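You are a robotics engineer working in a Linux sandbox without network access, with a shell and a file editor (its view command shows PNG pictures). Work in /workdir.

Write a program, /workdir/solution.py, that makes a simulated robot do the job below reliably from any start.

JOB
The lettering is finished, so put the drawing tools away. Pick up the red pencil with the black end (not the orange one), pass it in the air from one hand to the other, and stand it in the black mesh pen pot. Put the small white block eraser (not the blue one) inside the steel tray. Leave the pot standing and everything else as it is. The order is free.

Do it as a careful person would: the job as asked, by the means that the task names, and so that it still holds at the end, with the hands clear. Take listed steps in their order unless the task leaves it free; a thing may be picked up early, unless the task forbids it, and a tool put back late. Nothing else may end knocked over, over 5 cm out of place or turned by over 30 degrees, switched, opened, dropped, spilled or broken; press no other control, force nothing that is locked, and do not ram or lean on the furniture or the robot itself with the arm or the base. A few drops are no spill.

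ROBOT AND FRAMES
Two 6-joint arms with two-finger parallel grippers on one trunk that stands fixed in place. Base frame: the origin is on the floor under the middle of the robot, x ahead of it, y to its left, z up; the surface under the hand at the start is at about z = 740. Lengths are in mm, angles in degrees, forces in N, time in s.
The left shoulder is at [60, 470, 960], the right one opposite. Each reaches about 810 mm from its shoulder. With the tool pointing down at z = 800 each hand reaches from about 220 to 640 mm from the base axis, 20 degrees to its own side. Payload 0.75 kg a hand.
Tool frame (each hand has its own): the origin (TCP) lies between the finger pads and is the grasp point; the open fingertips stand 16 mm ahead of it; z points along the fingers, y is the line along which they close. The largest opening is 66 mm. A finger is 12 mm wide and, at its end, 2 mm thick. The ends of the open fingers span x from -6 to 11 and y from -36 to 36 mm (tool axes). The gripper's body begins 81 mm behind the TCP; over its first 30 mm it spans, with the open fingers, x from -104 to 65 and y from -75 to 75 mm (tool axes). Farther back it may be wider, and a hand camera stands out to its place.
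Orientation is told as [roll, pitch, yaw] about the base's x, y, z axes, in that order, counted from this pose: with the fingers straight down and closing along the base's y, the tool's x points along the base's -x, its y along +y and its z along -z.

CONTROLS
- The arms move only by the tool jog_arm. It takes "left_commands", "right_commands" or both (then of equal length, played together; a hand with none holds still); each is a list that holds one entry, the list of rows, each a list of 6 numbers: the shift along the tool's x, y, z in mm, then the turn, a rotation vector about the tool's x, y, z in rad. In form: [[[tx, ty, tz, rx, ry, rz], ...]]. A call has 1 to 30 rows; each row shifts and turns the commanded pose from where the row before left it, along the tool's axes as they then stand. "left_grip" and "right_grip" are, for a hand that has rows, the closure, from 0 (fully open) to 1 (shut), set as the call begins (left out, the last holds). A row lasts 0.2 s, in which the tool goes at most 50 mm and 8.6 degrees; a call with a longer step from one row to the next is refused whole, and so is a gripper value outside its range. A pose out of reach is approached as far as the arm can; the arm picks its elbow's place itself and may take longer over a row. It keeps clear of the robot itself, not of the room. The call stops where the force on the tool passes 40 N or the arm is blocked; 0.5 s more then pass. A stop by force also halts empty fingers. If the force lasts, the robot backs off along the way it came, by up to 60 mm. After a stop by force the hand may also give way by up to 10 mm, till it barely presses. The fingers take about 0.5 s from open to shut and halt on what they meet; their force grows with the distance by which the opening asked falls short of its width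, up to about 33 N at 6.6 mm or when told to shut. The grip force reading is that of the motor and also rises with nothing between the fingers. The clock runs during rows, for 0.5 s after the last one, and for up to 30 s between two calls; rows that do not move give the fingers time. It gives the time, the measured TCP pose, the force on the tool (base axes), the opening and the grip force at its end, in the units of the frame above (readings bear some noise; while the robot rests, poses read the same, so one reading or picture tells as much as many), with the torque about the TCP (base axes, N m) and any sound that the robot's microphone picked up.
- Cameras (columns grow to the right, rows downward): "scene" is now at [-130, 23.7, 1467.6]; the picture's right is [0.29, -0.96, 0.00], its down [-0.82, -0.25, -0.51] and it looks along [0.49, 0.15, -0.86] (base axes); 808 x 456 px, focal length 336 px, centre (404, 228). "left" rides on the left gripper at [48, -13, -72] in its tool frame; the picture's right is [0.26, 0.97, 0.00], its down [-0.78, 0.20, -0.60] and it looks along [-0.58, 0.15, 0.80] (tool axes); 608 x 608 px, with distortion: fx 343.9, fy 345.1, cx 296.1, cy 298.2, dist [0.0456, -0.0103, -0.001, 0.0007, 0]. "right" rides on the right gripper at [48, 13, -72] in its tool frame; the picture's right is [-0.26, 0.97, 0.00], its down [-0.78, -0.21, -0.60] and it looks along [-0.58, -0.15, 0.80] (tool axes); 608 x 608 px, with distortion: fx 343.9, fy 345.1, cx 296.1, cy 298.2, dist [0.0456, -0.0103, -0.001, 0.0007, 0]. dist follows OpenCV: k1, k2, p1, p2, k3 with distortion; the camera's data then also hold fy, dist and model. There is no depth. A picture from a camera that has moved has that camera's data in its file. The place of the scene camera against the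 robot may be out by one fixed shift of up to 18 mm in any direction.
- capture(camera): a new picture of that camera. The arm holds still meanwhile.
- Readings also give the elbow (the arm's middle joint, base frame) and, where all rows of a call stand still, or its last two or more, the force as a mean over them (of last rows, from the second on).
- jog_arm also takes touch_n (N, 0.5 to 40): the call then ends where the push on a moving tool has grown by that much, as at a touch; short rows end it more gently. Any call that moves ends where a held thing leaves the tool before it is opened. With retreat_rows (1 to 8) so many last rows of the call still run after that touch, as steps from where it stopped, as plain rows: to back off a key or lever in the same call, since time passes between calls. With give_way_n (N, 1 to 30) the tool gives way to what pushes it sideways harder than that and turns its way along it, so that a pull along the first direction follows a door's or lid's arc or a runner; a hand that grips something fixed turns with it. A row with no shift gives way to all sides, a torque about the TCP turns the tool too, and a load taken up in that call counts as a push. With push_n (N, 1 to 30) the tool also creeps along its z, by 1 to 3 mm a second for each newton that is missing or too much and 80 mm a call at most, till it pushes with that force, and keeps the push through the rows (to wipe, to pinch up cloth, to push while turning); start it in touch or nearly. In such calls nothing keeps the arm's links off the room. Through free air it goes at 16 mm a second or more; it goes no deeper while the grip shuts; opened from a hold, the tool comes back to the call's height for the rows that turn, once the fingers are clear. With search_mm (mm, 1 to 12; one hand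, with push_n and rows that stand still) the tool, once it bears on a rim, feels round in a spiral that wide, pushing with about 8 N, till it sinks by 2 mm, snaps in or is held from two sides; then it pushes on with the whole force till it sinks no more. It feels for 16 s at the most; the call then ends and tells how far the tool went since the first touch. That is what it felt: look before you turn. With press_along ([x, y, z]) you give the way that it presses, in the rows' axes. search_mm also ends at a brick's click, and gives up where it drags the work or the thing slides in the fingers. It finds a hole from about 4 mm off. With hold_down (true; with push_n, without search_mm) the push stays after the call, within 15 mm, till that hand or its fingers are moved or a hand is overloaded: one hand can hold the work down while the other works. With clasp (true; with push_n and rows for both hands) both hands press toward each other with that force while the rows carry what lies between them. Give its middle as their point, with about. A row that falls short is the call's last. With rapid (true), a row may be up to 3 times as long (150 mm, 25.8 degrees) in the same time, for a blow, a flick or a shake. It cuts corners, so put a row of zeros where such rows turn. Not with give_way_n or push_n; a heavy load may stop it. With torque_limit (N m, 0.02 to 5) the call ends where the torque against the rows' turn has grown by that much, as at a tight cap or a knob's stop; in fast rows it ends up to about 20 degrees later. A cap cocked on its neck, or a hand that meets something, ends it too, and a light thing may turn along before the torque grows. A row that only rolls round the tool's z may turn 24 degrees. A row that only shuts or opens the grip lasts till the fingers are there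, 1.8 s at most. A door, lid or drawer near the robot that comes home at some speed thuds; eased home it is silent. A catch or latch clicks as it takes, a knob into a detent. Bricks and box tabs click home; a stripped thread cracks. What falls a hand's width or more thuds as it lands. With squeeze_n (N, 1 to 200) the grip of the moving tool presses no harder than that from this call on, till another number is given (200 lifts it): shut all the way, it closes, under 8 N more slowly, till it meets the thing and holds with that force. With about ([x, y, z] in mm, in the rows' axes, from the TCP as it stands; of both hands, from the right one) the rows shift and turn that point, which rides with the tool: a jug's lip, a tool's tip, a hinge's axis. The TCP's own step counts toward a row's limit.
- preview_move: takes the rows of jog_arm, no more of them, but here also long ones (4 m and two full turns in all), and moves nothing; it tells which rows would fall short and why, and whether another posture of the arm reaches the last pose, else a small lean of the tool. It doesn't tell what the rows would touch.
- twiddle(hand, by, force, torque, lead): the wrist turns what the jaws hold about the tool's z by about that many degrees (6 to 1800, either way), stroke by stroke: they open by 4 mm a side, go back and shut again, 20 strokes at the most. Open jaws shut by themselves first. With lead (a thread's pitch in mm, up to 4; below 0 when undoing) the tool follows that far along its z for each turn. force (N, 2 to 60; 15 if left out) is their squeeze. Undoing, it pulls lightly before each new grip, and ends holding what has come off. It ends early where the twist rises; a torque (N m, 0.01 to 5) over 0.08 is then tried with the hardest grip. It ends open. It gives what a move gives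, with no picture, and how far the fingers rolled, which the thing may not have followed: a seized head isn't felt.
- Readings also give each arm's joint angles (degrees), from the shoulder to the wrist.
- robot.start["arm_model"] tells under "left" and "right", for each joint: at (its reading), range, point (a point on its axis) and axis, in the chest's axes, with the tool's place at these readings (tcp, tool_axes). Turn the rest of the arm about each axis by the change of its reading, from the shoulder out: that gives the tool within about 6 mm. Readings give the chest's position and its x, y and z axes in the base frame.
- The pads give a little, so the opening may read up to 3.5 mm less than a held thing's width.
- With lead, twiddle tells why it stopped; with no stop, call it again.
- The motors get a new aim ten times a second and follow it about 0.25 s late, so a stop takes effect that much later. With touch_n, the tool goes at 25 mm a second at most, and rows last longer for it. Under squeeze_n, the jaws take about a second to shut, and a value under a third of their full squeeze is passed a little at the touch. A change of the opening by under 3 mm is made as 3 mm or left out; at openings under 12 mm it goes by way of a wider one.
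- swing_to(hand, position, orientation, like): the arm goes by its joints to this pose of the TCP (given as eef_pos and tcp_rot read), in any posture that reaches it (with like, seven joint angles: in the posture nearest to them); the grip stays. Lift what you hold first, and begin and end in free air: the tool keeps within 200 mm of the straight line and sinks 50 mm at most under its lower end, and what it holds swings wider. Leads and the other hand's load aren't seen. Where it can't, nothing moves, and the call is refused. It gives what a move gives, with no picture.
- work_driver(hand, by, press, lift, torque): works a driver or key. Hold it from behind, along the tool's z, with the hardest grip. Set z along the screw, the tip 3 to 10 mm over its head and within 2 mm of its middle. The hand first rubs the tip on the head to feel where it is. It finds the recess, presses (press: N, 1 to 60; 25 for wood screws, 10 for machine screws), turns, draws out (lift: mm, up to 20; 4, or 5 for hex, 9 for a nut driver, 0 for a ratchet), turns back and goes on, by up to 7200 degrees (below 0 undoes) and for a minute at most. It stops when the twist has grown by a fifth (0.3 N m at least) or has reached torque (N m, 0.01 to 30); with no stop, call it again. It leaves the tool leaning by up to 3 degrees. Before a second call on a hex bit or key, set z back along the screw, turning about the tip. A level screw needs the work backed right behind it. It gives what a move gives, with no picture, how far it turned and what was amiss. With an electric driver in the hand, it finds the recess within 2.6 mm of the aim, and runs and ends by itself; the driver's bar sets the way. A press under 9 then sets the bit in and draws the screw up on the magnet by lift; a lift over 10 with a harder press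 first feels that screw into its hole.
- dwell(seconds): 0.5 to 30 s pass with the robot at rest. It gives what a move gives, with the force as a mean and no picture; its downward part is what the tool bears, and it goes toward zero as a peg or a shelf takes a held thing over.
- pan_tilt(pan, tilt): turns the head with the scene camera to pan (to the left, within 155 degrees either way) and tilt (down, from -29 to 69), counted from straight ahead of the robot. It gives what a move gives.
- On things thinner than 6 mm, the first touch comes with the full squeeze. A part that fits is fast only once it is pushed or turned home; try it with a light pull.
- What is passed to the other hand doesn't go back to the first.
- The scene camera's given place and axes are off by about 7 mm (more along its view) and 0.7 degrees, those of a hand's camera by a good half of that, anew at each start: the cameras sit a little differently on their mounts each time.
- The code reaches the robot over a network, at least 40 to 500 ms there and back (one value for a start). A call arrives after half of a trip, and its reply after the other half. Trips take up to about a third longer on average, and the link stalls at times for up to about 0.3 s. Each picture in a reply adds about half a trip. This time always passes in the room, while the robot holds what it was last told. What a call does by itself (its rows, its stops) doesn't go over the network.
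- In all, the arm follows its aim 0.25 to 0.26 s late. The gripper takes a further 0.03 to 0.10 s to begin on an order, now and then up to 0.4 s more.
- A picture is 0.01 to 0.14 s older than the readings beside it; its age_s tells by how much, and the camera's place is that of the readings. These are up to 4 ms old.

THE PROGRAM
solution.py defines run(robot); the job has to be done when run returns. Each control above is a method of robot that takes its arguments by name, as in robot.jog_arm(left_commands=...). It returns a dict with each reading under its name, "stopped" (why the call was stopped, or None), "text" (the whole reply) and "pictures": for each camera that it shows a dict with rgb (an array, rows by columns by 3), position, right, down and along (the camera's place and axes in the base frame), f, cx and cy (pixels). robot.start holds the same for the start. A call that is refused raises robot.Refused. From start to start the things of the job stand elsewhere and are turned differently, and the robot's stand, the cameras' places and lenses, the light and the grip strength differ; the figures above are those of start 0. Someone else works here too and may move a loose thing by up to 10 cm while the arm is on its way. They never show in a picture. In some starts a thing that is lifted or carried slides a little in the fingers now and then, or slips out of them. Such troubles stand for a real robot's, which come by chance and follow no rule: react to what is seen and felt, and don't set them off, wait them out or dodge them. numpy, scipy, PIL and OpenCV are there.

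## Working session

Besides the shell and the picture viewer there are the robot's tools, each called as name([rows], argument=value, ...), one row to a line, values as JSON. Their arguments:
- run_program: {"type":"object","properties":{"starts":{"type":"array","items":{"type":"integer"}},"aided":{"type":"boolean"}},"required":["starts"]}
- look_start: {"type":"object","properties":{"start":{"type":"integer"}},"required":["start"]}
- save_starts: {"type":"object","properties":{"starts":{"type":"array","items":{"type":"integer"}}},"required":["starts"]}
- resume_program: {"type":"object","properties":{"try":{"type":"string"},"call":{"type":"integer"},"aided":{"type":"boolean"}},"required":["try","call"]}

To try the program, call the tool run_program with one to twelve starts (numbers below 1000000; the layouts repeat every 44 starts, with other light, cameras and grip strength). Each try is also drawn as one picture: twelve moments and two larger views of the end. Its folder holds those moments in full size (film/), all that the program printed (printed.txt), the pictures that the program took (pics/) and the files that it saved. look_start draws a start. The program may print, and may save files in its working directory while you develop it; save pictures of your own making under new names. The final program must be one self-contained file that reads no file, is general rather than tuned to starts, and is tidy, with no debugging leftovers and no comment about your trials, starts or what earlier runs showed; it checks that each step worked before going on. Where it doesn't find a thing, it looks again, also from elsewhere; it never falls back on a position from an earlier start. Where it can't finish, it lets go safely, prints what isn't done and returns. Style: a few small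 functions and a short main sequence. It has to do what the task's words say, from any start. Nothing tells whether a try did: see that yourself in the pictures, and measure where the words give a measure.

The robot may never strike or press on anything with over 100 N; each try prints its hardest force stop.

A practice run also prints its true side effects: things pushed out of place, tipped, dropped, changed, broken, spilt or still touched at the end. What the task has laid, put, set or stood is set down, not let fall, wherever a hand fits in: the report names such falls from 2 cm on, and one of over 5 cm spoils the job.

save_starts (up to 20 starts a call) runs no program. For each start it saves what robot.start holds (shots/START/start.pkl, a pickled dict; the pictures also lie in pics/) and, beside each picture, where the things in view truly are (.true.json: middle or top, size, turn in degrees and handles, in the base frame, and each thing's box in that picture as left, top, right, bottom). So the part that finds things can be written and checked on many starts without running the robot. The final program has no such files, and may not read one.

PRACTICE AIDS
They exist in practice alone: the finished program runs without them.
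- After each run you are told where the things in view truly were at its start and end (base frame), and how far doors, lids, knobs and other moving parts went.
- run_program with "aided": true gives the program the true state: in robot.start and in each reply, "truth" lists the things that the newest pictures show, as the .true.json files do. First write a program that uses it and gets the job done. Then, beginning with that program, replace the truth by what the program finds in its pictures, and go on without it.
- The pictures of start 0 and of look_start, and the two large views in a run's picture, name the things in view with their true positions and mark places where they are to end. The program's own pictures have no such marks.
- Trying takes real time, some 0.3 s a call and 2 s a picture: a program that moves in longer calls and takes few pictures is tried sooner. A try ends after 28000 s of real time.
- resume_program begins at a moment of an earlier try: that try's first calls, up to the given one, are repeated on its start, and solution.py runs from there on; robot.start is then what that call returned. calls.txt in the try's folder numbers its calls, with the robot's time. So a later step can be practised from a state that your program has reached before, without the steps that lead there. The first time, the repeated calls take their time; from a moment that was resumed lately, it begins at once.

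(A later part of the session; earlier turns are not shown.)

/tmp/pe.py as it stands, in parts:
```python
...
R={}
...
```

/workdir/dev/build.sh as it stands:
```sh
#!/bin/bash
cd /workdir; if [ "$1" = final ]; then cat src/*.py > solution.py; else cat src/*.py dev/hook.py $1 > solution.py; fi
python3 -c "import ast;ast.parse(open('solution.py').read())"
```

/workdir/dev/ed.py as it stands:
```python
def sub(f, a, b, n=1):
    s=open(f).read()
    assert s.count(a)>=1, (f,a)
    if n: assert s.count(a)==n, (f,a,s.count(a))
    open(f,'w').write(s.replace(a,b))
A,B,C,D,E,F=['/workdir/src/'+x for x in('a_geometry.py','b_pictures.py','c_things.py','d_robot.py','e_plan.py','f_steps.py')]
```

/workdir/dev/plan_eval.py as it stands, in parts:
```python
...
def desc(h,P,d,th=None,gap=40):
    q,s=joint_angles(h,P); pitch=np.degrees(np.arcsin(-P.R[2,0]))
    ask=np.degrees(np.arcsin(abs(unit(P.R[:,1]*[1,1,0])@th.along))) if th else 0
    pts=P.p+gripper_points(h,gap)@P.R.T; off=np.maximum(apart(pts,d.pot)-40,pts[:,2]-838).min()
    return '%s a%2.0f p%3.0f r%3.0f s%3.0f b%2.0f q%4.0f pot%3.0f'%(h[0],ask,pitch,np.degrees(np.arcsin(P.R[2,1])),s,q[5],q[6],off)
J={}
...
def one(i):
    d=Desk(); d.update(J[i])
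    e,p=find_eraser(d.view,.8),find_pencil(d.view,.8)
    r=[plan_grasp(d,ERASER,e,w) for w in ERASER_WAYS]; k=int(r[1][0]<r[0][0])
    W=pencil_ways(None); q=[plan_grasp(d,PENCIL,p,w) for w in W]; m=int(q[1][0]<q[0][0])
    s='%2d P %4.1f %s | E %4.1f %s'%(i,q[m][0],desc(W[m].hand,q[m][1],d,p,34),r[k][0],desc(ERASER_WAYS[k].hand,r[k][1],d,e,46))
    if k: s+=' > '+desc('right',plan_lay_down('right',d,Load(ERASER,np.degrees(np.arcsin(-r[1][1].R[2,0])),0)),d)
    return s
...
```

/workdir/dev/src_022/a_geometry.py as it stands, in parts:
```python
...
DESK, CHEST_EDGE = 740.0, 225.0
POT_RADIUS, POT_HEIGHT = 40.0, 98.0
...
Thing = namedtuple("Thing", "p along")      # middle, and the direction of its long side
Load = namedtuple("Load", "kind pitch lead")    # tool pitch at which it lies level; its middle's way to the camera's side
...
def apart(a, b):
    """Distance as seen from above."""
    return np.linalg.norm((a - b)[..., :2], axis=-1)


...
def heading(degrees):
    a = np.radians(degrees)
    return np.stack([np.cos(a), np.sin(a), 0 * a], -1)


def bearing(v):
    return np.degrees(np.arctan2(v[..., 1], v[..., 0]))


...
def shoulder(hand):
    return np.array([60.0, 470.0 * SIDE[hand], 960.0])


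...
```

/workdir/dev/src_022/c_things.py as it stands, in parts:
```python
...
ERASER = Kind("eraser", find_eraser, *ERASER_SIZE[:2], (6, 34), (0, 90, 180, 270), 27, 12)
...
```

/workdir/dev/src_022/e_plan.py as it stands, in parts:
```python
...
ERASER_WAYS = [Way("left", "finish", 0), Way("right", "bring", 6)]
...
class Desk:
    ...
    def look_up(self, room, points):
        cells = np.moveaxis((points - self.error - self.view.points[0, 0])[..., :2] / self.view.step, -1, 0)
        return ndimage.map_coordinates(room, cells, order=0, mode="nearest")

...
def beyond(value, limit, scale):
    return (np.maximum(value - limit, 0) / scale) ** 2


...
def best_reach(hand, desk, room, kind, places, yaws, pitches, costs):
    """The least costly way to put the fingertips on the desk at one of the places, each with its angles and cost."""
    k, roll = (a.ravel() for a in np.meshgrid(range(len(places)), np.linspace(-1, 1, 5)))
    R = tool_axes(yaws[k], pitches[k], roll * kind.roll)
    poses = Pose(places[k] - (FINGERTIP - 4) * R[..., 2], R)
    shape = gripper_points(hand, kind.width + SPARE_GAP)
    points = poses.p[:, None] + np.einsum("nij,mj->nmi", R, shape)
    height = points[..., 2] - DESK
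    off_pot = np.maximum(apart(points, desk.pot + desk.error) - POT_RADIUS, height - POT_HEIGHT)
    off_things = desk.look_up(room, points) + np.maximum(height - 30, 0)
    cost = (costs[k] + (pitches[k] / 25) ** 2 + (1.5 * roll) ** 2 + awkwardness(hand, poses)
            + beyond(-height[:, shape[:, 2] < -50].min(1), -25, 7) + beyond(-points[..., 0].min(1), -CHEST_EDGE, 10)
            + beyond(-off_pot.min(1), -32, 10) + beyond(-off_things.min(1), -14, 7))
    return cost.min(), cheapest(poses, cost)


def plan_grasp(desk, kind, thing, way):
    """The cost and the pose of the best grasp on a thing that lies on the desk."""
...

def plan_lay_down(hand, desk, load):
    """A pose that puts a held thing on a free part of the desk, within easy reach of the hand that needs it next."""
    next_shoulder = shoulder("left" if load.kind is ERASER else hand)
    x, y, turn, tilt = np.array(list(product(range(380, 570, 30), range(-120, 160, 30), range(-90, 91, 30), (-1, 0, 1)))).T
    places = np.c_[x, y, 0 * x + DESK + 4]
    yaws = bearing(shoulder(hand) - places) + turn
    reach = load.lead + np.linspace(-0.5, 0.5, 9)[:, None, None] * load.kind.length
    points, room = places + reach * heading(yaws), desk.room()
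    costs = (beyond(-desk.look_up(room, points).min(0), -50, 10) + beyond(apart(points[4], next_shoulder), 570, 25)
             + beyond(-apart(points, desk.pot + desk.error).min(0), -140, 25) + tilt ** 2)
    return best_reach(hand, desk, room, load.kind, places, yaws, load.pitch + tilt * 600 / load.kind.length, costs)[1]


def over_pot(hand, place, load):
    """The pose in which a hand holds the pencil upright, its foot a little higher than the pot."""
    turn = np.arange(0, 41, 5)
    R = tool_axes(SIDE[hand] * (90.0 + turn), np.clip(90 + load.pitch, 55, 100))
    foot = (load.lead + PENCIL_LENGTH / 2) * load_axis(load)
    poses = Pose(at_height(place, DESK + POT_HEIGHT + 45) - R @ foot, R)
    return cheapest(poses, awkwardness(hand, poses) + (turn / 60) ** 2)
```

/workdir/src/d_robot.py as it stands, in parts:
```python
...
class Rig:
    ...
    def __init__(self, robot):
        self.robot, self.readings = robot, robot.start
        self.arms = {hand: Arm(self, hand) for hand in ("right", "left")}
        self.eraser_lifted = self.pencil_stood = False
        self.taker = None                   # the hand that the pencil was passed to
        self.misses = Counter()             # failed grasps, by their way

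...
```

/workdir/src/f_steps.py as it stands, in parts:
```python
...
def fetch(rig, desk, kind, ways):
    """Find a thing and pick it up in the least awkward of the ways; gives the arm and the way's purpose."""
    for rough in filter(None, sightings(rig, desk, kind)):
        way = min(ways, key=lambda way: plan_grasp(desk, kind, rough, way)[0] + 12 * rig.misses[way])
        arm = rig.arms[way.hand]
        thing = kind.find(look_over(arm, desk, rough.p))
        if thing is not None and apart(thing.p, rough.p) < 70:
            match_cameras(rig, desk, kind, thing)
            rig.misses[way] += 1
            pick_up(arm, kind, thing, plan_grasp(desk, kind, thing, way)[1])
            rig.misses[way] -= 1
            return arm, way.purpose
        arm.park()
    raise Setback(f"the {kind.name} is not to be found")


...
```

View /workdir/view/a.png

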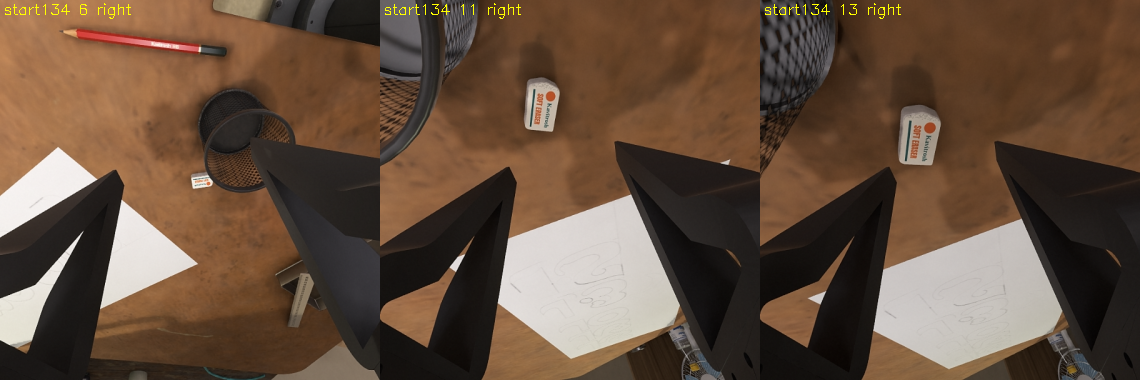

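```bash
cd /workdir && cat > /tmp/e6.py <<'EOF'
exec(open('/workdir/dev/ed.py').read())
sub(E,'range(-90, 91, 30), (-1, 0, 1)','range(-150, 151, 30), (-1, 0, 1)')
sub(E,'''    off_pot = np.maximum(apart(points, desk.pot + desk.error) - POT_RADIUS, height - POT_HEIGHT)
    off_things = desk.look_up(room, points) + np.maximum(height - 30, 0)
''','''    off_pot = np.maximum(apart(points, desk.pot + desk.error) - POT_RADIUS, height - POT_HEIGHT).min(1)
    off_things = (desk.look_up(room, points) + np.maximum(height - 30, 0)).min(1)
''')
sub(E,'''beyond(-off_pot.min(1), -32, 10) + beyond(-off_things.min(1), -14, 7))''','''beyond(-off_pot, -34, 10) + beyond(-off_pot, -18, 3) + beyond(-off_things, -14, 7))''')
EOF
python3 /tmp/e6.py; python3 dev/plan_eval.py | grep '>\|^19\|^25'
```

```text
 0 P  1.8 r a10 p 28 r -0 s549 b50 q -75 pot111 | E  9.0 r a10 p 32 r  5 s480 b23 q -53 pot 27 > r a 0 p 32 r -0 s475 b46 q-104 pot 36
 1 P  1.3 r a10 p 24 r  0 s546 b49 q  65 pot 41 | E 25.5 r a79 p 40 r -5 s572 b26 q -27 pot 14 > r a 0 p 21 r  0 s492 b31 q   0 pot 40
 2 P  0.8 r a 0 p -8 r -0 s509 b60 q  56 pot 31 | E 90.1 r a22 p  8 r 12 s571 b55 q  36 pot -5 > r a 0 p  8 r  0 s539 b54 q   0 pot 47
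 3 P  0.0 r a 0 p -0 r  0 s462 b49 q -23 pot 92 | E  8.2 r a90 p-24 r  0 s500 b57 q  72 pot 34 > r a 0 p-24 r -5 s561 b42 q-142 pot 17
10 P  3.9 r a21 p 20 r -3 s562 b59 q -82 pot251 | E  7.3 r a 0 p 28 r  0 s547 b33 q  11 pot 72 > r a 0 p 28 r -5 s547 b34 q  13 pot 23
11 P  0.2 r a 0 p  4 r  0 s541 b61 q  62 pot161 | E  7.0 r a 7 p 20 r -0 s547 b48 q  50 pot 84 > r a 0 p 20 r -0 s556 b45 q  -0 pot 38
12 P  0.0 r a 0 p -0 r  0 s524 b59 q   5 pot184 | E  8.2 r a90 p 24 r -0 s551 b43 q -43 pot140 > r a 0 p 24 r  0 s542 b37 q  -0 pot 27
15 P  0.2 r a 0 p -0 r  0 s485 b52 q  67 pot147 | E  7.4 r a90 p 16 r  0 s543 b47 q -26 pot 52 > r a 0 p 16 r -6 s562 b51 q   8 pot 29
16 P  0.0 r a 0 p -0 r  0 s547 b64 q  -9 pot101 | E  8.9 r a16 p-24 r  5 s549 b67 q  59 pot 29 > r a 0 p-24 r-11 s568 b47 q-105 pot 20
18 P  0.0 r a 0 p -0 r  0 s484 b52 q -27 pot 89 | E  9.3 r a87 p-28 r  5 s548 b70 q  55 pot 29 > r a 0 p-28 r -0 s562 b44 q-131 pot 20
19 P  7.3 r a13 p 32 r  5 s565 b46 q  74 pot 25 | E  2.3 l a 0 p 36 r  0 s546 b24 q  13 pot105
25 P  0.6 r a 0 p  4 r  0 s446 b44 q -58 pot 33 | E  1.3 l a 0 p 28 r  0 s532 b30 q   9 pot 34
27 P 18.4 r a23 p 32 r  5 s571 b49 q  78 pot 46 | E  6.7 r a 0 p 16 r  0 s547 b55 q  65 pot 32 > r a 0 p 16 r -6 s536 b45 q   9 pot 33
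30 P 19.4 r a23 p-32 r -5 s573 b52 q -99 pot 48 | E  8.9 r a 7 p 32 r -0 s536 b38 q -64 pot 25 > r a 0 p 13 r -0 s503 b44 q  40 pot 29
33 P  0.3 r a 0 p -4 r  0 s526 b60 q -78 pot 67 | E  7.5 r a90 p 16 r  0 s548 b50 q  39 pot 80 > r a 0 p 16 r  0 s546 b47 q   0 pot 27
34 P  0.1 r a 0 p  4 r -0 s539 b59 q -42 pot 85 | E 10.3 r a10 p-32 r  5 s559 b35 q 132 pot 33 > r a 0 p-32 r  0 s526 b34 q-119 pot 29
```

```bash
cd /workdir && sed -i 's/next_shoulder), 570, 25)/next_shoulder), 590, 30)/' src/e_plan.py && sed -i "s/return '%s a%2.0f p%3.0f r%3.0f s%3.0f b%2.0f q%4.0f pot%3.0f'%(h\[0\],/return '%s(%3.0f,%4.0f) a%2.0f p%3.0f r%3.0f s%3.0f b%2.0f q%4.0f pot%3.0f'%(h[0],P.p[0],P.p[1],/" dev/plan_eval.py && python3 dev/plan_eval.py | grep '>' | cut -d'|' -f2
```

```text
 E  9.0 r(440, -38) a10 p 32 r  5 s480 b23 q -53 pot 27 > r(377, -91) a 0 p 13 r  0 s456 b36 q  42 pot 31
 E 25.5 r(622, -57) a79 p 40 r -5 s572 b26 q -27 pot 14 > r(378,  -4) a 0 p 21 r  0 s492 b31 q   0 pot 40
 E 90.1 r(554, -98) a22 p  8 r 12 s571 b55 q  36 pot -5 > r(379,  -1) a 0 p  8 r  0 s539 b54 q   0 pot 47
 E  8.2 r(456,-158) a90 p-24 r  0 s500 b57 q  72 pot 34 > r(376,  86) a 0 p-24 r -5 s561 b42 q-142 pot 17
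 E  7.3 r(537, -45) a 0 p 28 r  0 s547 b33 q  11 pot 72 > r(467,  25) a 0 p 28 r  5 s549 b34 q -12 pot 28
 E  7.0 r(504, -64) a 7 p 20 r -0 s547 b48 q  50 pot 84 > r(437,  -3) a 0 p 20 r  0 s532 b39 q  -0 pot 32
 E  8.2 r(548, -86) a90 p 24 r -0 s551 b43 q -43 pot140 > r(437,  26) a 0 p 24 r  0 s542 b37 q  -0 pot 27
 E  7.4 r(512, -85) a90 p 16 r  0 s543 b47 q -26 pot 52 > r(377,  58) a 0 p 16 r -6 s562 b51 q   8 pot 29
 E  8.9 r(473,-112) a16 p-24 r  5 s549 b67 q  59 pot 29 > r(375,  87) a 0 p-24 r-11 s568 b47 q-105 pot 20
 E  9.3 r(470,-122) a87 p-28 r  5 s548 b70 q  55 pot 29 > r(375,  87) a 0 p-28 r -0 s562 b44 q-131 pot 20
 E  6.7 r(501, -95) a 0 p 16 r  0 s547 b55 q  65 pot 32 > r(377,  28) a 0 p 16 r -6 s536 b45 q   9 pot 33
 E  8.9 r(453,   8) a 7 p 32 r -0 s536 b38 q -64 pot 25 > r(377, -61) a 0 p 13 r  0 s479 b40 q  41 pot 54
 E  7.5 r(505, -75) a90 p 16 r  0 s548 b50 q  39 pot 80 > r(438,  -3) a 0 p 16 r  0 s546 b47 q   0 pot 27
 E 10.3 r(563, -46) a10 p-32 r  5 s559 b35 q 132 pot 33 > r(374,  57) a 0 p-32 r  0 s526 b34 q-119 pot 29
```

```bash
cd /workdir && python3 - <<'EOF'
exec(open('/workdir/dev/ed.py').read())
s=open(E).read()
a=s.index('def plan_lay_down'); b=s.index('def over_pot')
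s=s[:a]+'''def plan_lay_down(hand, desk, load):
    """A pose that puts a held thing on a free part of the desk, where the hand that needs it next gets at it."""
    x, y, turn, tilt = np.array(list(product(
        range(380, 570, 30), range(-120, 160, 30), range(-150, 151, 30), (-1, 0, 1)))).T
    places, room = np.c_[x, y, 0 * x + DESK + 4], desk.room()
    yaws = bearing(shoulder(hand) - places) + turn
    points = places + (load.lead + np.linspace(-0.5, 0.5, 9)[:, None, None] * load.kind.length) * heading(yaws)
    way_in = shoulder("left" if load.kind is ERASER else hand) - places
    off_pot = apart(np.vstack([points, [places + 0.1 * way_in]]), desk.pot + desk.error).min(0)
    costs = (beyond(-desk.look_up(room, points).min(0), -50, 10) + beyond(-off_pot, -140, 25)
             + beyond(apart(way_in, 0), 590, 30) + tilt ** 2)
    return best_reach(hand, desk, room, load.kind, places, yaws, load.pitch + tilt * 600 / load.kind.length, costs)[1]


'''+s[b:]
open(E,'w').write(s)
s=open('dev/plan_eval.py').read()
s=s.replace("    if k: s+=' > '+desc('right',plan_lay_down('right',d,Load(ERASER,np.degrees(np.arcsin(-r[1][1].R[2,0])),0)),d)",
"""    if k:
        P=plan_lay_down('right',d,Load(ERASER,np.degrees(np.arcsin(-r[1][1].R[2,0])),0)); s+=' > '+desc('right',P,d)
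        th=Thing(P.p+12*P.R[:,2],heading(bearing(P.R[:,0]))); s+=' then %.1f %.1f'%tuple(plan_grasp(d,ERASER,th,w)[0] for w in ERASER_WAYS)""")
open('dev/plan_eval.py','w').write(s)
EOF
time python3 dev/plan_eval.py | grep '>' | sed 's/P.*| E//'
```

```text
 0   9.0 r(440, -38) a10 p 32 r  5 s480 b23 q -53 pot 27 > r(377, -91) a 0 p 13 r  0 s456 b36 q  42 pot 31 then 7.5 6.5
 1  25.5 r(622, -57) a79 p 40 r -5 s572 b26 q -27 pot 14 > r(378,  -4) a 0 p 21 r  0 s492 b31 q   0 pot 40 then 0.8 6.1
 2  90.1 r(554, -98) a22 p  8 r 12 s571 b55 q  36 pot -5 > r(379,  -1) a 0 p  8 r  0 s539 b54 q   0 pot 47 then 0.8 6.1
 3   8.2 r(456,-158) a90 p-24 r  0 s500 b57 q  72 pot 34 > r(376,  86) a 0 p-24 r -5 s561 b42 q-142 pot 17 then 0.3 8.2
10   7.3 r(537, -45) a 0 p 28 r  0 s547 b33 q  11 pot 72 > r(467,  25) a 0 p 28 r  5 s549 b34 q -12 pot 28 then 1.4 8.0
11   7.0 r(504, -64) a 7 p 20 r -0 s547 b48 q  50 pot 84 > r(437,  -3) a 0 p 20 r  0 s532 b39 q  -0 pot 32 then 1.6 6.4
12   8.2 r(548, -86) a90 p 24 r -0 s551 b43 q -43 pot140 > r(437,  26) a 0 p 24 r  0 s542 b37 q  -0 pot 27 then 1.2 7.4
15   7.4 r(512, -85) a90 p 16 r  0 s543 b47 q -26 pot 52 > r(377,  58) a 0 p 16 r -6 s562 b51 q   8 pot 29 then 0.5 7.7
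16   8.9 r(473,-112) a16 p-24 r  5 s549 b67 q  59 pot 29 > r(375,  87) a 0 p-24 r-11 s568 b47 q-105 pot 20 then 0.1 10.5
18   9.3 r(470,-122) a87 p-28 r  5 s548 b70 q  55 pot 29 > r(375,  87) a 0 p-28 r -0 s562 b44 q-131 pot 20 then 0.3 9.8
27   6.7 r(501, -95) a 0 p 16 r  0 s547 b55 q  65 pot 32 > r(377,  28) a 0 p 16 r -6 s536 b45 q   9 pot 33 then 0.5 6.6
30   8.9 r(453,   8) a 7 p 32 r -0 s536 b38 q -64 pot 25 > r(377, -61) a 0 p 13 r  0 s479 b40 q  41 pot 54 then 3.0 6.0
33   7.5 r(505, -75) a90 p 16 r  0 s548 b50 q  39 pot 80 > r(438,  -3) a 0 p 16 r  0 s546 b47 q   0 pot 27 then 1.9 6.9
34  10.3 r(563, -46) a10 p-32 r  5 s559 b35 q 132 pot 33 > r(374,  57) a 0 p-32 r  0 s526 b34 q-119 pot 29 then 0.3 7.3
real	0m33.797s
user	1m1.499s
sys	0m3.098s
```

```bash
cd /workdir && python3 - <<'EOF'
exec(open('/workdir/dev/ed.py').read())
sub(F,'''            rig.misses[way] -= 1
''','''            rig.misses[way] -= way.purpose != "bring"
''')
sub(D,'# failed grasps, by their way','# for each way, its grasps that did not further the job')
EOF
dev/build.sh; python3 -c "print([176+k for k in (0,1,3,4,9,13,16,18,19,25,27,32)])"
```

```text
[176, 177, 179, 180, 185, 189, 192, 194, 195, 201, 203, 208]
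```

run_program(starts=[176,177,179,180,185,189,192,194,195,201,203,208])

```text
start 176: the program ran to its end; ended at 228 s after 141 calls; force stops 0; side effects: none; picture: runs/025_start176/film.png
truly, at the start (base frame, mm): HB pencil middle [552.0, -111.0, 744.0], turned -81.0 degrees; pen pot top [410.0, 17.0, 744.0], turned -149.0 degrees; eraser middle [453.0, -64.0, 745.0], turned 61.0 degrees; steel tray top [360.0, 253.0, 744.0], turned -166.0 degrees; pen pot middle [410.0, 17.0, 789.0], turned -149.0 degrees; steel tray middle [360.0, 253.0, 753.0], turned -166.0 degrees; pot sharpener middle [426.0, 267.0, 760.0], turned -135.0 degrees; ruler middle [505.0, 315.0, 764.0], turned -112.0 degrees; paper ball middle [403.0, -332.0, 757.0]; sponge middle [304.0, -417.0, 756.0]
truly, at the end (base frame, mm): HB pencil middle [408.0, 15.0, 830.0], turned 105.0 degrees; pen pot top [410.0, 17.0, 744.0], turned -149.0 degrees; eraser middle [338.0, 276.0, 749.0], turned 55.0 degrees; steel tray top [360.0, 253.0, 744.0], turned -166.0 degrees; sponge middle [304.0, -417.0, 756.0]; paper ball middle [276.0, -516.0, 755.0]; paper ball middle [403.0, -332.0, 757.0]; steel tray middle [360.0, 253.0, 753.0], turned -166.0 degrees; pot sharpener middle [426.0, 267.0, 760.0], turned -135.0 degrees; practice sheet middle [487.0, -459.0, 740.0], its own corners [[509.0, -332.0, 740.0], [361.0, -481.0, 740.0], [465.0, -585.0, 740.0], [614.0, -437.0, 740.0]], 100% lying open; ruler middle [505.0, 315.0, 764.0], turned -112.0 degrees; shavings drawer middle [379.0, -675.0, 763.0], slid to 0.0 (shut 0.0, open 46.0); sharpener crank middle [337.0, -724.0, 801.0], turned to 0.0 degrees (shut 0.0, open 360.0); 2B pencil middle [622.0, -509.0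, 744.0], turned -131.0 degrees; 4B pencil middle [649.0, -522.0, 744.0], turned -137.0 degrees
truly, parts that move: shavings drawer slides from 0 (shut) to 46 (open) mm: 0 at the start, 0 to 0 on the way, 0 at the end; sharpener crank turns from 0 (shut) to 360 (open) degrees: 0 at the start, 0 to 0 on the way, 0 at the end

start 177: the program ran to its end; ended at 227 s after 141 calls; force stops 0; side effects: none; picture: runs/025_start177/film.png
truly, at the start (base frame, mm): HB pencil middle [619.0, -277.0, 744.0], turned -34.0 degrees; pen pot top [460.0, -147.0, 744.0], turned 167.0 degrees; eraser middle [604.0, -64.0, 745.0], turned -32.0 degrees; steel tray top [395.0, 218.0, 744.0], turned -166.0 degrees; paper ball middle [438.0, -367.0, 757.0]; pen pot middle [460.0, -147.0, 789.0], turned 167.0 degrees; steel tray middle [395.0, 218.0, 753.0], turned -166.0 degrees; pot sharpener middle [462.0, 231.0, 760.0], turned -135.0 degrees; sponge middle [339.0, -453.0, 756.0]; practice sheet middle [523.0, -494.0, 740.0], its own corners [[544.0, -368.0, 740.0], [396.0, -516.0, 740.0], [501.0, -621.0, 740.0], [649.0, -472.0, 740.0]], 100% lying open; ruler middle [540.0, 280.0, 764.0], turned -112.0 degrees; paper ball middle [312.0, -551.0, 755.0]; 2B pencil middle [657.0, -545.0, 744.0], turned -131.0 degrees
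truly, at the end (base frame, mm): HB pencil middle [475.0, -152.0, 814.0], turned -29.0 degrees; pen pot top [461.0, -148.0, 744.0], turned 168.0 degrees; eraser middle [398.0, 225.0, 749.0], turned -32.0 degrees; steel tray top [395.0, 218.0, 744.0], turned -166.0 degrees; sponge middle [339.0, -453.0, 756.0]; paper ball middle [312.0, -551.0, 755.0]; paper ball middle [438.0, -367.0, 757.0]; steel tray middle [395.0, 218.0, 753.0], turned -166.0 degrees; pot sharpener middle [462.0, 231.0, 760.0], turned -135.0 degrees; practice sheet middle [523.0, -494.0, 740.0], its own corners [[544.0, -368.0, 740.0], [396.0, -516.0, 740.0], [501.0, -621.0, 740.0], [649.0, -472.0, 740.0]], 100% lying open; ruler middle [540.0, 280.0, 764.0], turned -112.0 degrees; shavings drawer middle [414.0, -710.0, 763.0], slid to 0.0 (shut 0.0, open 46.0); pen pot middle [461.0, -148.0, 789.0], turned 168.0 degrees; sharpener crank middle [372.0, -759.0, 801.0], turned to 0.0 degrees (shut 0.0, open 360.0)
truly, parts that move: shavings drawer slides from 0 (shut) to 46 (open) mm: 0 at the start, 0 to 0 on the way, 0 at the end; sharpener crank turns from 0 (shut) to 360 (open) degrees: 0 at the start, 0 to 0 on the way, 0 at the end

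start 179: the program ran to its end; ended at 272 s after 145 calls; force stops 0; side effects: none; picture: runs/025_start179/film.png
truly, at the start (base frame, mm): HB pencil middle [494.0, -260.0, 744.0], turned -130.0 degrees; pen pot top [398.0, -80.0, 744.0], turned 162.0 degrees; eraser middle [460.0, -157.0, 745.0], turned 30.0 degrees; steel tray top [360.0, 253.0, 744.0], turned -166.0 degrees; pen pot middle [398.0, -80.0, 789.0], turned 162.0 degrees; paper ball middle [403.0, -332.0, 757.0]; sponge middle [304.0, -417.0, 756.0]; practice sheet middle [487.0, -459.0, 740.0], its own corners [[509.0, -332.0, 740.0], [361.0, -481.0, 740.0], [465.0, -585.0, 740.0], [614.0, -437.0, 740.0]], 100% lying open; steel tray middle [360.0, 253.0, 753.0], turned -166.0 degrees; pot sharpener middle [426.0, 267.0, 760.0], turned -135.0 degrees; paper ball middle [276.0, -516.0, 755.0]; ruler middle [505.0, 315.0, 764.0], turned -112.0 degrees; 2B pencil middle [622.0, -509.0, 744.0], turned -131.0 degrees; eraser middle [728.0, -424.0, 746.0], turned -110.0 degrees
truly, at the end (base frame, mm): HB pencil middle [393.0, -64.0, 817.0], turned -63.0 degrees; eraser middle [332.0, 241.0, 749.0], turned -45.0 degrees; steel tray top [360.0, 253.0, 744.0], turned -166.0 degrees; sponge middle [304.0, -417.0, 756.0]; paper ball middle [276.0, -516.0, 755.0]; paper ball middle [403.0, -332.0, 757.0]; steel tray middle [360.0, 253.0, 753.0], turned -166.0 degrees; pot sharpener middle [426.0, 267.0, 760.0], turned -135.0 degrees; practice sheet middle [487.0, -459.0, 740.0], its own corners [[509.0, -332.0, 740.0], [361.0, -481.0, 740.0], [465.0, -585.0, 740.0], [614.0, -437.0, 740.0]], 100% lying open; ruler middle [505.0, 315.0, 764.0], turned -111.0 degrees;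 shavings drawer middle [379.0, -675.0, 763.0], slid to 0.0 (shut 0.0, open 46.0); sharpener crank middle [337.0, -724.0, 801.0], turned to 0.0 degrees (shut 0.0, open 360.0); pen pot middle [398.0, -80.0, 789.0], turned 162.0 degrees; 2B pencil middle [622.0, -509.0, 744.0], turned -131.0 degrees; 4B pencil middle [649.0, -522.0, 744.0], turned -137.0 degrees
truly, parts that move: shavings drawer slides from 0 (shut) to 46 (open) mm: 0 at the start, 0 to 0 on the way, 0 at the end; sharpener crank turns from 0 (shut) to 360 (open) degrees: 0 at the start, 0 to 0 on the way, 0 at the end
Setback: the right arm does not get to its goal

start 180: the program ran to its end; ended at 212 s after 124 calls; force stops 0; side effects: none; picture: runs/025_start180/film.png
truly, at the start (base frame, mm): HB pencil middle [561.0, -96.0, 744.0], turned -162.0 degrees; pen pot top [361.0, -57.0, 744.0], turned -9.0 degrees; eraser middle [503.0, 95.0, 745.0], turned -43.0 degrees; steel tray top [360.0, 253.0, 744.0], turned -166.0 degrees; sharpener crank middle [337.0, -724.0, 801.0], turned to 0.0 degrees (shut 0.0, open 360.0); shavings drawer middle [379.0, -675.0, 763.0], slid to 0.0 (shut 0.0, open 46.0); glue stick middle [509.0, -771.0, 788.0], turned -135.0 degrees; pot sharpener middle [426.0, 267.0, 760.0], turned -135.0 degrees; steel tray middle [360.0, 253.0, 753.0], turned -166.0 degrees; paper ball middle [276.0, -516.0, 755.0]; ruler middle [505.0, 315.0, 764.0], turned -112.0 degrees; pen pot middle [361.0, -57.0, 789.0], turned -9.0 degrees; sponge middle [304.0, -417.0, 756.0]; marker pen middle [619.0, -689.0, 749.0], turned -130.0 degrees; practice sheet middle [487.0, -459.0, 740.0], its own corners [[509.0, -332.0, 740.0], [361.0, -481.0,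 740.0], [465.0, -585.0, 740.0], [614.0, -437.0, 740.0]], 100% lying open; 2B pencil middle [622.0, -509.0, 744.0], turned -131.0 degrees
truly, at the end (base frame, mm): HB pencil middle [356.0, -59.0, 830.0], turned -13.0 degrees; pen pot top [361.0, -57.0, 744.0], turned -9.0 degrees; eraser middle [347.0, 244.0, 749.0], turned -34.0 degrees; steel tray top [360.0, 253.0, 744.0], turned -166.0 degrees; sponge middle [304.0, -417.0, 756.0]; paper ball middle [276.0, -516.0, 755.0]; paper ball middle [403.0, -332.0, 757.0]; steel tray middle [360.0, 253.0, 753.0], turned -166.0 degrees; pot sharpener middle [426.0, 267.0, 760.0], turned -135.0 degrees; practice sheet middle [487.0, -459.0, 740.0], its own corners [[509.0, -332.0, 740.0], [361.0, -481.0, 740.0], [465.0, -585.0, 740.0], [614.0, -437.0, 740.0]], 100% lying open; ruler middle [505.0, 315.0, 764.0], turned -111.0 degrees; shavings drawer middle [379.0, -675.0, 763.0], slid to 0.0 (shut 0.0, open 46.0); sharpener crank middle [337.0, -724.0, 801.0], turned to 0.0 degrees (shut 0.0, open 360.0); pen pot middle [361.0, -57.0, 789.0], turned -9.0 degrees; 2B pencil middle [622.0, -509.0, 744.0], turned -131.0 degrees; 4B pencil middle [649.0, -522.0, 744.0], turned -137.0 degrees
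truly, parts that move: sharpener crank turns from 0 (shut) to 360 (open) degrees: 0 at the start, 0 to 0 on the way, 0 at the end; shavings drawer slides from 0 (shut) to 46 (open) mm: 0 at the start, 0 to 0 on the way, 0 at the end
Setback: the pencil is not in the right hand

start 185: the program ran to its end; ended at 188 s after 107 calls; force stops 0; side effects: none; picture: runs/025_start185/film.png
truly, at the start (base frame, mm): HB pencil middle [595.0, -209.0, 744.0], turned 69.0 degrees; pen pot top [430.0, -140.0, 744.0], turned -167.0 degrees; eraser middle [545.0, -12.0, 745.0], turned 144.0 degrees; steel tray top [360.0, 253.0, 744.0], turned -166.0 degrees; steel tray middle [360.0, 253.0, 753.0], turned -166.0 degrees; pot sharpener middle [426.0, 267.0, 760.0], turned -135.0 degrees; pen pot middle [430.0, -140.0, 789.0], turned -167.0 degrees; ruler middle [505.0, 315.0, 764.0], turned -112.0 degrees; paper ball middle [403.0, -332.0, 757.0]; sponge middle [304.0, -417.0, 756.0]
truly, at the end (base frame, mm): HB pencil middle [421.0, -132.0, 814.0], turned 127.0 degrees; eraser middle [347.0, 249.0, 749.0], turned 145.0 degrees; steel tray top [360.0, 253.0, 744.0], turned -166.0 degrees; sponge middle [304.0, -417.0, 756.0]; paper ball middle [276.0, -516.0, 755.0]; paper ball middle [403.0, -332.0, 757.0]; steel tray middle [360.0, 253.0, 753.0], turned -166.0 degrees; pot sharpener middle [426.0, 267.0, 760.0], turned -135.0 degrees; practice sheet middle [487.0, -459.0, 740.0], its own corners [[509.0, -332.0, 740.0], [361.0, -481.0, 740.0], [465.0, -585.0, 740.0], [614.0, -437.0, 740.0]], 100% lying open; ruler middle [505.0, 315.0, 764.0], turned -112.0 degrees; shavings drawer middle [379.0, -675.0, 763.0], slid to 0.0 (shut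 0.0, open 46.0); sharpener crank middle [337.0, -724.0, 801.0], turned to 0.0 degrees (shut 0.0, open 360.0); pen pot middle [431.0, -142.0, 789.0], turned -166.0 degrees; 2B pencil middle [622.0, -509.0, 744.0], turned -131.0 degrees; 4B pencil middle [649.0, -522.0, 744.0], turned -137.0 degrees
truly, parts that move: shavings drawer slides from 0 (shut) to 46 (open) mm: 0 at the start, 0 to 0 on the way, 0 at the end; sharpener crank turns from 0 (shut) to 360 (open) degrees: 0 at the start, 0 to 0 on the way, 0 at the end

start 189: the program ran to its end; ended at 189 s after 109 calls; force stops 0; side effects: none; picture: runs/025_start189/film.png
truly, at the start (base frame, mm): HB pencil middle [617.0, -149.0, 744.0], turned -28.0 degrees; pen pot top [404.0, -73.0, 744.0], turned 58.0 degrees; eraser middle [537.0, -5.0, 745.0], turned -179.0 degrees; steel tray top [360.0, 324.0, 744.0], turned -166.0 degrees; glue stick middle [509.0, -700.0, 788.0], turned -135.0 degrees; sharpener crank middle [337.0, -653.0, 801.0], turned to 0.0 degrees (shut 0.0, open 360.0); shavings drawer middle [379.0, -604.0, 763.0], slid to 0.0 (shut 0.0, open 46.0); steel tray middle [360.0, 324.0, 753.0], turned -166.0 degrees; pen pot middle [404.0, -73.0, 789.0], turned 58.0 degrees; pot sharpener middle [426.0, 338.0, 760.0], turned -135.0 degrees; marker pen middle [619.0, -619.0, 749.0], turned -130.0 degrees; masking tape middle [686.0, -672.0, 752.0], turned -135.0 degrees; ruler middle [505.0, 386.0, 764.0], turned -112.0 degrees; paper ball middle [277.0, -445.0, 755.0]; colour pencil middle [656.0, -487.0, 744.0], turned -129.0 degrees; 2B pencil middle [622.0, -438.0, 744.0], turned -131.0 degrees
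truly, at the end (base frame, mm): HB pencil middle [402.0, -59.0, 814.0], turned 88.0 degrees; eraser middle [355.0, 326.0, 749.0], turned 157.0 degrees; steel tray top [360.0, 324.0, 744.0], turned -166.0 degrees; paper ball middle [277.0, -445.0, 755.0]; sponge middle [304.0, -346.0, 756.0]; steel tray middle [360.0, 324.0, 753.0], turned -166.0 degrees; pot sharpener middle [426.0, 338.0, 760.0], turned -135.0 degrees; paper ball middle [403.0, -261.0, 757.0]; sharpener crank middle [337.0, -653.0, 801.0], turned to 0.0 degrees (shut 0.0, open 360.0); shavings drawer middle [379.0, -604.0, 763.0], slid to 0.0 (shut 0.0, open 46.0); ruler middle [505.0, 386.0, 764.0], turned -111.0 degrees; practice sheet middle [487.0, -388.0, 740.0], its own corners [[509.0, -262.0, 740.0], [361.0, -410.0, 740.0], [465.0, -515.0, 740.0], [614.0, -366.0, 740.0]], 100% lying open; glue stick middle [509.0, -700.0, 788.0], turned -135.0 degrees; 2B pencil middle [622.0, -438.0, 744.0], turned -131.0 degrees; pen pot middle [405.0, -74.0, 789.0], turned 58.0 degrees; 4B pencil middle [649.0, -451.0, 744.0], turned -137.0 degrees
truly, parts that move: sharpener crank turns from 0 (shut) to 360 (open) degrees: 0 at the start, 0 to 0 on the way, 0 at the end; shavings drawer slides from 0 (shut) to 46 (open) mm: 0 at the start, 0 to 0 on the way, 0 at the end

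start 192: the program ran to its end; ended at 264 s after 147 calls; force stops 0; side effects: none; picture: runs/025_start192/film.png
truly, at the start (base frame, mm): HB pencil middle [566.0, -226.0, 744.0], turned -143.0 degrees; eraser middle [468.0, -130.0, 745.0], turned 156.0 degrees; steel tray top [430.0, 253.0, 744.0], turned -166.0 degrees; paper ball middle [473.0, -332.0, 757.0]; sponge middle [375.0, -417.0, 756.0]; pen pot middle [383.0, -91.0, 789.0], turned -29.0 degrees; practice sheet middle [558.0, -459.0, 740.0], its own corners [[580.0, -332.0, 740.0], [431.0, -481.0, 740.0], [536.0, -585.0, 740.0], [684.0, -437.0, 740.0]], 100% lying open; paper ball middle [347.0, -516.0, 755.0]; steel tray middle [430.0, 253.0, 753.0], turned -166.0 degrees; pot sharpener middle [497.0, 267.0, 760.0], turned -135.0 degrees; 2B pencil middle [693.0, -509.0, 744.0], turned -131.0 degrees; ruler middle [575.0, 315.0, 764.0], turned -112.0 degrees; 4B pencil middle [720.0, -522.0, 744.0], turned -137.0 degrees; shavings drawer middle [450.0, -675.0, 763.0], slid to 0.0 (shut 0.0, open 46.0)
truly, at the end (base frame, mm): HB pencil middle [379.0, -89.0, 830.0], turned -12.0 degrees; pen pot top [383.0, -91.0, 744.0], turned -29.0 degrees; eraser middle [421.0, 262.0, 749.0], turned -26.0 degrees; steel tray top [430.0, 253.0, 744.0], turned -166.0 degrees; sponge middle [375.0, -417.0, 756.0]; paper ball middle [347.0, -516.0, 755.0]; paper ball middle [473.0, -332.0, 757.0]; steel tray middle [430.0, 253.0, 753.0], turned -166.0 degrees; pot sharpener middle [497.0, 267.0, 760.0], turned -135.0 degrees; practice sheet middle [558.0, -459.0, 740.0], its own corners [[580.0, -332.0, 740.0], [431.0, -481.0, 740.0], [536.0, -585.0, 740.0], [684.0, -437.0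, 740.0]], 100% lying open; ruler middle [575.0, 315.0, 764.0], turned -112.0 degrees; shavings drawer middle [450.0, -675.0, 763.0], slid to 0.0 (shut 0.0, open 46.0); sharpener crank middle [408.0, -724.0, 801.0], turned to 0.0 degrees (shut 0.0, open 360.0); pen pot middle [383.0, -91.0, 789.0], turned -29.0 degrees
truly, parts that move: shavings drawer slides from 0 (shut) to 46 (open) mm: 0 at the start, 0 to 0 on the way, 0 at the end; sharpener crank turns from 0 (shut) to 360 (open) degrees: 0 at the start, 0 to 0 on the way, 0 at the end
Setback: the right arm does not get to its goal

start 194: the program ran to its end; ended at 263 s after 150 calls; force stops 0; side effects: none; picture: runs/025_start194/film.png
truly, at the start (base frame, mm): HB pencil middle [535.0, -240.0, 744.0], turned -124.0 degrees; pen pot top [431.0, -66.0, 744.0], turned 7.0 degrees; eraser middle [498.0, -124.0, 745.0], turned 69.0 degrees; steel tray top [395.0, 218.0, 744.0], turned -166.0 degrees; pen pot middle [431.0, -66.0, 789.0], turned 7.0 degrees; paper ball middle [438.0, -367.0, 757.0]; sponge middle [340.0, -452.0, 756.0]; steel tray middle [395.0, 218.0, 753.0], turned -166.0 degrees; pot sharpener middle [462.0, 232.0, 760.0], turned -135.0 degrees; practice sheet middle [523.0, -494.0, 740.0], its own corners [[545.0, -368.0, 740.0], [396.0, -516.0, 740.0], [501.0, -621.0, 740.0], [649.0, -472.0, 740.0]], 100% lying open; paper ball middle [312.0, -551.0, 755.0]; ruler middle [540.0, 280.0, 764.0], turned -112.0 degrees
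truly, at the end (base frame, mm): HB pencil middle [419.0, -53.0, 816.0], turned -63.0 degrees; pen pot top [431.0, -66.0, 744.0], turned 7.0 degrees; eraser middle [369.0, 212.0, 749.0], turned -46.0 degrees; steel tray top [393.0, 218.0, 744.0], turned -166.0 degrees; sponge middle [340.0, -452.0, 756.0]; paper ball middle [312.0, -551.0, 755.0]; paper ball middle [438.0, -367.0, 757.0]; steel tray middle [393.0, 218.0, 753.0], turned -166.0 degrees; pot sharpener middle [460.0, 231.0, 760.0], turned -135.0 degrees; practice sheet middle [523.0, -494.0, 740.0], its own corners [[545.0, -368.0, 740.0], [396.0, -516.0, 740.0], [501.0, -621.0, 740.0], [649.0, -472.0, 740.0]], 100% lying open; ruler middle [539.0, 279.0, 764.0], turned -112.0 degrees; shavings drawer middle [415.0, -710.0, 763.0], slid to 0.0 (shut 0.0, open 46.0); sharpener crank middle [373.0, -759.0, 801.0], turned to 0.0 degrees (shut 0.0, open 360.0); pen pot middle [431.0, -66.0, 789.0], turned 7.0 degrees
truly, parts that move: shavings drawer slides from 0 (shut) to 46 (open) mm: 0 at the start, 0 to 0 on the way, 0 at the end; sharpener crank turns from 0 (shut) to 360 (open) degrees: 0 at the start, 0 to 0 on the way, 0 at the end
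Setback: the right arm does not get to its goal

start 195: the program ran to its end; ended at 184 s after 111 calls; force stops 0; side effects: none; picture: runs/025_start195/film.png
truly, at the start (base frame, mm): HB pencil middle [623.0, -126.0, 744.0], turned 153.0 degrees; pen pot top [447.0, -71.0, 744.0], turned -17.0 degrees; eraser middle [610.0, 85.0, 745.0], turned -36.0 degrees; steel tray top [395.0, 288.0, 744.0], turned -166.0 degrees; sharpener crank middle [372.0, -688.0, 801.0], turned to 0.0 degrees (shut 0.0, open 360.0); glue stick middle [544.0, -735.0, 788.0], turned -135.0 degrees; shavings drawer middle [414.0, -639.0, 763.0], slid to 0.0 (shut 0.0, open 46.0); pot sharpener middle [462.0, 302.0, 760.0], turned -135.0 degrees; ruler middle [540.0, 350.0, 764.0], turned -112.0 degrees; steel tray middle [395.0, 288.0, 753.0], turned -166.0 degrees; marker pen middle [654.0, -654.0, 749.0], turned -130.0 degrees; paper ball middle [312.0, -481.0, 755.0]; masking tape middle [721.0, -707.0, 752.0], turned -135.0 degrees; practice sheet middle [523.0, -424.0, 740.0], its own corners [[544.0, -297.0, 740.0], [396.0, -445.0, 740.0], [501.0, -550.0, 740.0], [649.0, -402.0, 740.0]], 100% lying open; colour pencil middle [691.0, -522.0, 744.0], turned -129.0 degrees; 2B pencil middle [657.0, -474.0, 744.0], turned -131.0 degrees
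truly, at the end (base frame, mm): HB pencil middle [425.0, -53.0, 828.0], turned -49.0 degrees; pen pot top [447.0, -72.0, 744.0], turned -17.0 degrees; eraser middle [379.0, 299.0, 749.0], turned -33.0 degrees; steel tray top [395.0, 288.0, 744.0], turned -166.0 degrees; paper ball middle [312.0, -481.0, 755.0]; sponge middle [339.0, -382.0, 756.0]; steel tray middle [395.0, 288.0, 753.0], turned -166.0 degrees; paper ball middle [438.0, -296.0, 757.0]; pot sharpener middle [462.0, 302.0, 760.0], turned -135.0 degrees; sharpener crank middle [372.0, -688.0, 801.0], turned to 0.0 degrees (shut 0.0, open 360.0); shavings drawer middle [414.0, -639.0, 763.0], slid to 0.0 (shut 0.0, open 46.0); practice sheet middle [523.0, -424.0, 740.0], its own corners [[544.0, -297.0, 740.0], [396.0, -445.0, 740.0], [501.0, -550.0, 740.0], [649.0, -402.0, 740.0]], 100% lying open; ruler middle [540.0, 350.0, 764.0], turned -111.0 degrees; pen pot middle [447.0, -72.0, 789.0], turned -17.0 degrees; 2B pencil middle [657.0, -474.0, 744.0], turned -131.0 degrees
truly, parts that move: sharpener crank turns from 0 (shut) to 360 (open) degrees: 0 at the start, 0 to 0 on the way, 0 at the end; shavings drawer slides from 0 (shut) to 46 (open) mm: 0 at the start, 0 to 0 on the way, 0 at the end

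start 201: the program ran to its end; ended at 167 s after 104 calls; force stops 0; side effects: none; picture: runs/025_start201/film.png
truly, at the start (base frame, mm): HB pencil middle [491.0, -270.0, 744.0], turned -102.0 degrees; pen pot top [413.0, -191.0, 744.0], turned 54.0 degrees; eraser middle [390.0, -76.0, 745.0], turned -64.0 degrees; steel tray top [360.0, 253.0, 744.0], turned -166.0 degrees; paper ball middle [403.0, -332.0, 757.0]; pen pot middle [413.0, -191.0, 789.0], turned 54.0 degrees; sponge middle [304.0, -417.0, 756.0]; steel tray middle [360.0, 253.0, 753.0], turned -166.0 degrees; pot sharpener middle [426.0, 267.0, 760.0], turned -135.0 degrees; practice sheet middle [487.0, -459.0, 740.0], its own corners [[509.0, -332.0, 740.0], [361.0, -481.0, 740.0], [465.0, -585.0, 740.0], [614.0, -437.0, 740.0]], 100% lying open; paper ball middle [276.0, -516.0, 755.0]; ruler middle [505.0, 315.0, 764.0], turned -112.0 degrees; 2B pencil middle [622.0, -509.0, 744.0], turned -131.0 degrees; 4B pencil middle [649.0, -522.0, 744.0], turned -137.0 degrees
truly, at the end (base frame, mm): HB pencil middle [406.0, -187.0, 830.0], turned -34.0 degrees; eraser middle [345.0, 243.0, 749.0], turned -38.0 degrees; steel tray top [360.0, 253.0, 744.0], turned -166.0 degrees; sponge middle [304.0, -417.0, 756.0]; paper ball middle [276.0, -516.0, 755.0]; paper ball middle [403.0, -332.0, 757.0]; steel tray middle [360.0, 253.0, 753.0], turned -166.0 degrees; pot sharpener middle [426.0, 267.0, 760.0], turned -135.0 degrees; practice sheet middle [486.0, -456.0, 740.0], its own corners [[507.0, -330.0, 740.0], [360.0, -480.0, 740.0], [466.0, -583.0, 740.0], [613.0, -433.0, 740.0]], 100% lying open; ruler middle [505.0, 315.0, 764.0], turned -112.0 degrees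; pen pot middle [413.0, -191.0, 789.0], turned 54.0 degrees; shavings drawer middle [379.0, -675.0, 763.0], slid to 0.0 (shut 0.0, open 46.0); sharpener crank middle [337.0, -724.0, 801.0], turned to 0.0 degrees (shut 0.0, open 360.0); 2B pencil middle [622.0, -509.0, 744.0], turned -131.0 degrees; 4B pencil middle [649.0, -522.0, 744.0], turned -137.0 degrees
truly, parts that move: shavings drawer slides from 0 (shut) to 46 (open) mm: 0 at the start, 0 to 0 on the way, 0 at the end; sharpener crank turns from 0 (shut) to 360 (open) degrees: 0 at the start, 0 to 0 on the way, 0 at the end

start 203: the program ran to its end; ended at 212 s after 133 calls; force stops 0; side effects: none; picture: runs/025_start203/film.png
truly, at the start (base frame, mm): HB pencil middle [602.0, -100.0, 744.0], turned 150.0 degrees; pen pot top [355.0, -137.0, 744.0], turned 55.0 degrees; eraser middle [503.0, -124.0, 745.0], turned 173.0 degrees; steel tray top [360.0, 253.0, 744.0], turned -166.0 degrees; pen pot middle [355.0, -137.0, 789.0], turned 55.0 degrees; steel tray middle [360.0, 253.0, 753.0], turned -166.0 degrees; pot sharpener middle [426.0, 267.0, 760.0], turned -135.0 degrees; paper ball middle [403.0, -332.0, 757.0]; ruler middle [505.0, 315.0, 764.0], turned -112.0 degrees; sponge middle [304.0, -417.0, 756.0]
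truly, at the end (base frame, mm): HB pencil middle [349.0, -144.0, 830.0], turned -90.0 degrees; pen pot top [355.0, -137.0, 744.0], turned 55.0 degrees; eraser middle [331.0, 251.0, 749.0], turned 139.0 degrees; steel tray top [359.0, 253.0, 744.0], turned -166.0 degrees; sponge middle [304.0, -417.0, 756.0]; paper ball middle [276.0, -516.0, 755.0]; paper ball middle [403.0, -332.0, 757.0]; steel tray middle [359.0, 253.0, 753.0], turned -166.0 degrees; pot sharpener middle [426.0, 267.0, 760.0], turned -135.0 degrees; practice sheet middle [487.0, -459.0, 740.0], its own corners [[509.0, -332.0, 740.0], [361.0, -481.0, 740.0], [465.0, -585.0, 740.0], [614.0, -437.0, 740.0]], 100% lying open; ruler middle [505.0, 315.0, 764.0], turned -112.0 degrees; shavings drawer middle [379.0, -675.0, 763.0], slid to 0.0 (shut 0.0, open 46.0); sharpener crank middle [337.0, -724.0, 801.0], turned to 0.0 degrees (shut 0.0, open 360.0); pen pot middle [355.0, -137.0, 789.0], turned 55.0 degrees; 2B pencil middle [622.0, -509.0, 744.0], turned -131.0 degrees; 4B pencil middle [649.0, -522.0, 744.0], turned -137.0 degrees
truly, parts that move: shavings drawer slides from 0 (shut) to 46 (open) mm: 0 at the start, 0 to 0 on the way, 0 at the end; sharpener crank turns from 0 (shut) to 360 (open) degrees: 0 at the start, 0 to 0 on the way, 0 at the end

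start 208: the program ran to its end; ended at 175 s after 109 calls; force stops 0; side effects: none; picture: runs/025_start208/film.png
truly, at the start (base frame, mm): HB pencil middle [689.0, -221.0, 744.0], turned -95.0 degrees; eraser middle [412.0, 29.0, 745.0], turned -3.0 degrees; steel tray top [395.0, 288.0, 744.0], turned -166.0 degrees; steel tray middle [395.0, 288.0, 753.0], turned -166.0 degrees; pen pot middle [454.0, -139.0, 789.0], turned 132.0 degrees; pot sharpener middle [462.0, 302.0, 760.0], turned -135.0 degrees; paper ball middle [438.0, -296.0, 757.0]; ruler middle [540.0, 350.0, 764.0], turned -112.0 degrees; sponge middle [339.0, -382.0, 756.0]; practice sheet middle [523.0, -424.0, 740.0], its own corners [[544.0, -297.0, 740.0], [396.0, -445.0, 740.0], [501.0, -550.0, 740.0], [649.0, -402.0, 740.0]], 100% lying open; paper ball middle [312.0, -481.0, 755.0]
truly, at the end (base frame, mm): HB pencil middle [434.0, -119.0, 827.0], turned -55.0 degrees; eraser middle [387.0, 277.0, 749.0], turned -36.0 degrees; steel tray top [395.0, 288.0, 744.0], turned -166.0 degrees; paper ball middle [312.0, -481.0, 755.0]; sponge middle [339.0, -382.0, 756.0]; steel tray middle [395.0, 288.0, 753.0], turned -166.0 degrees; paper ball middle [438.0, -296.0, 757.0]; pot sharpener middle [462.0, 302.0, 760.0], turned -135.0 degrees; sharpener crank middle [372.0, -688.0, 801.0], turned to 0.0 degrees (shut 0.0, open 360.0); shavings drawer middle [414.0, -639.0, 763.0], slid to 0.0 (shut 0.0, open 46.0); practice sheet middle [523.0, -424.0, 740.0], its own corners [[544.0, -297.0, 740.0], [396.0, -445.0, 740.0], [501.0, -550.0, 740.0], [649.0, -402.0, 740.0]], 100% lying open; ruler middle [540.0, 350.0, 764.0], turned -111.0 degrees; pen pot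 middle [454.0, -140.0, 789.0], turned 132.0 degrees; 2B pencil middle [657.0, -474.0, 744.0], turned -131.0 degrees
truly, parts that move: sharpener crank turns from 0 (shut) to 360 (open) degrees: 0 at the start, 0 to 0 on the way, 0 at the end; shavings drawer slides from 0 (shut) to 46 (open) mm: 0 at the start, 0 to 0 on the way, 0 at the end
```

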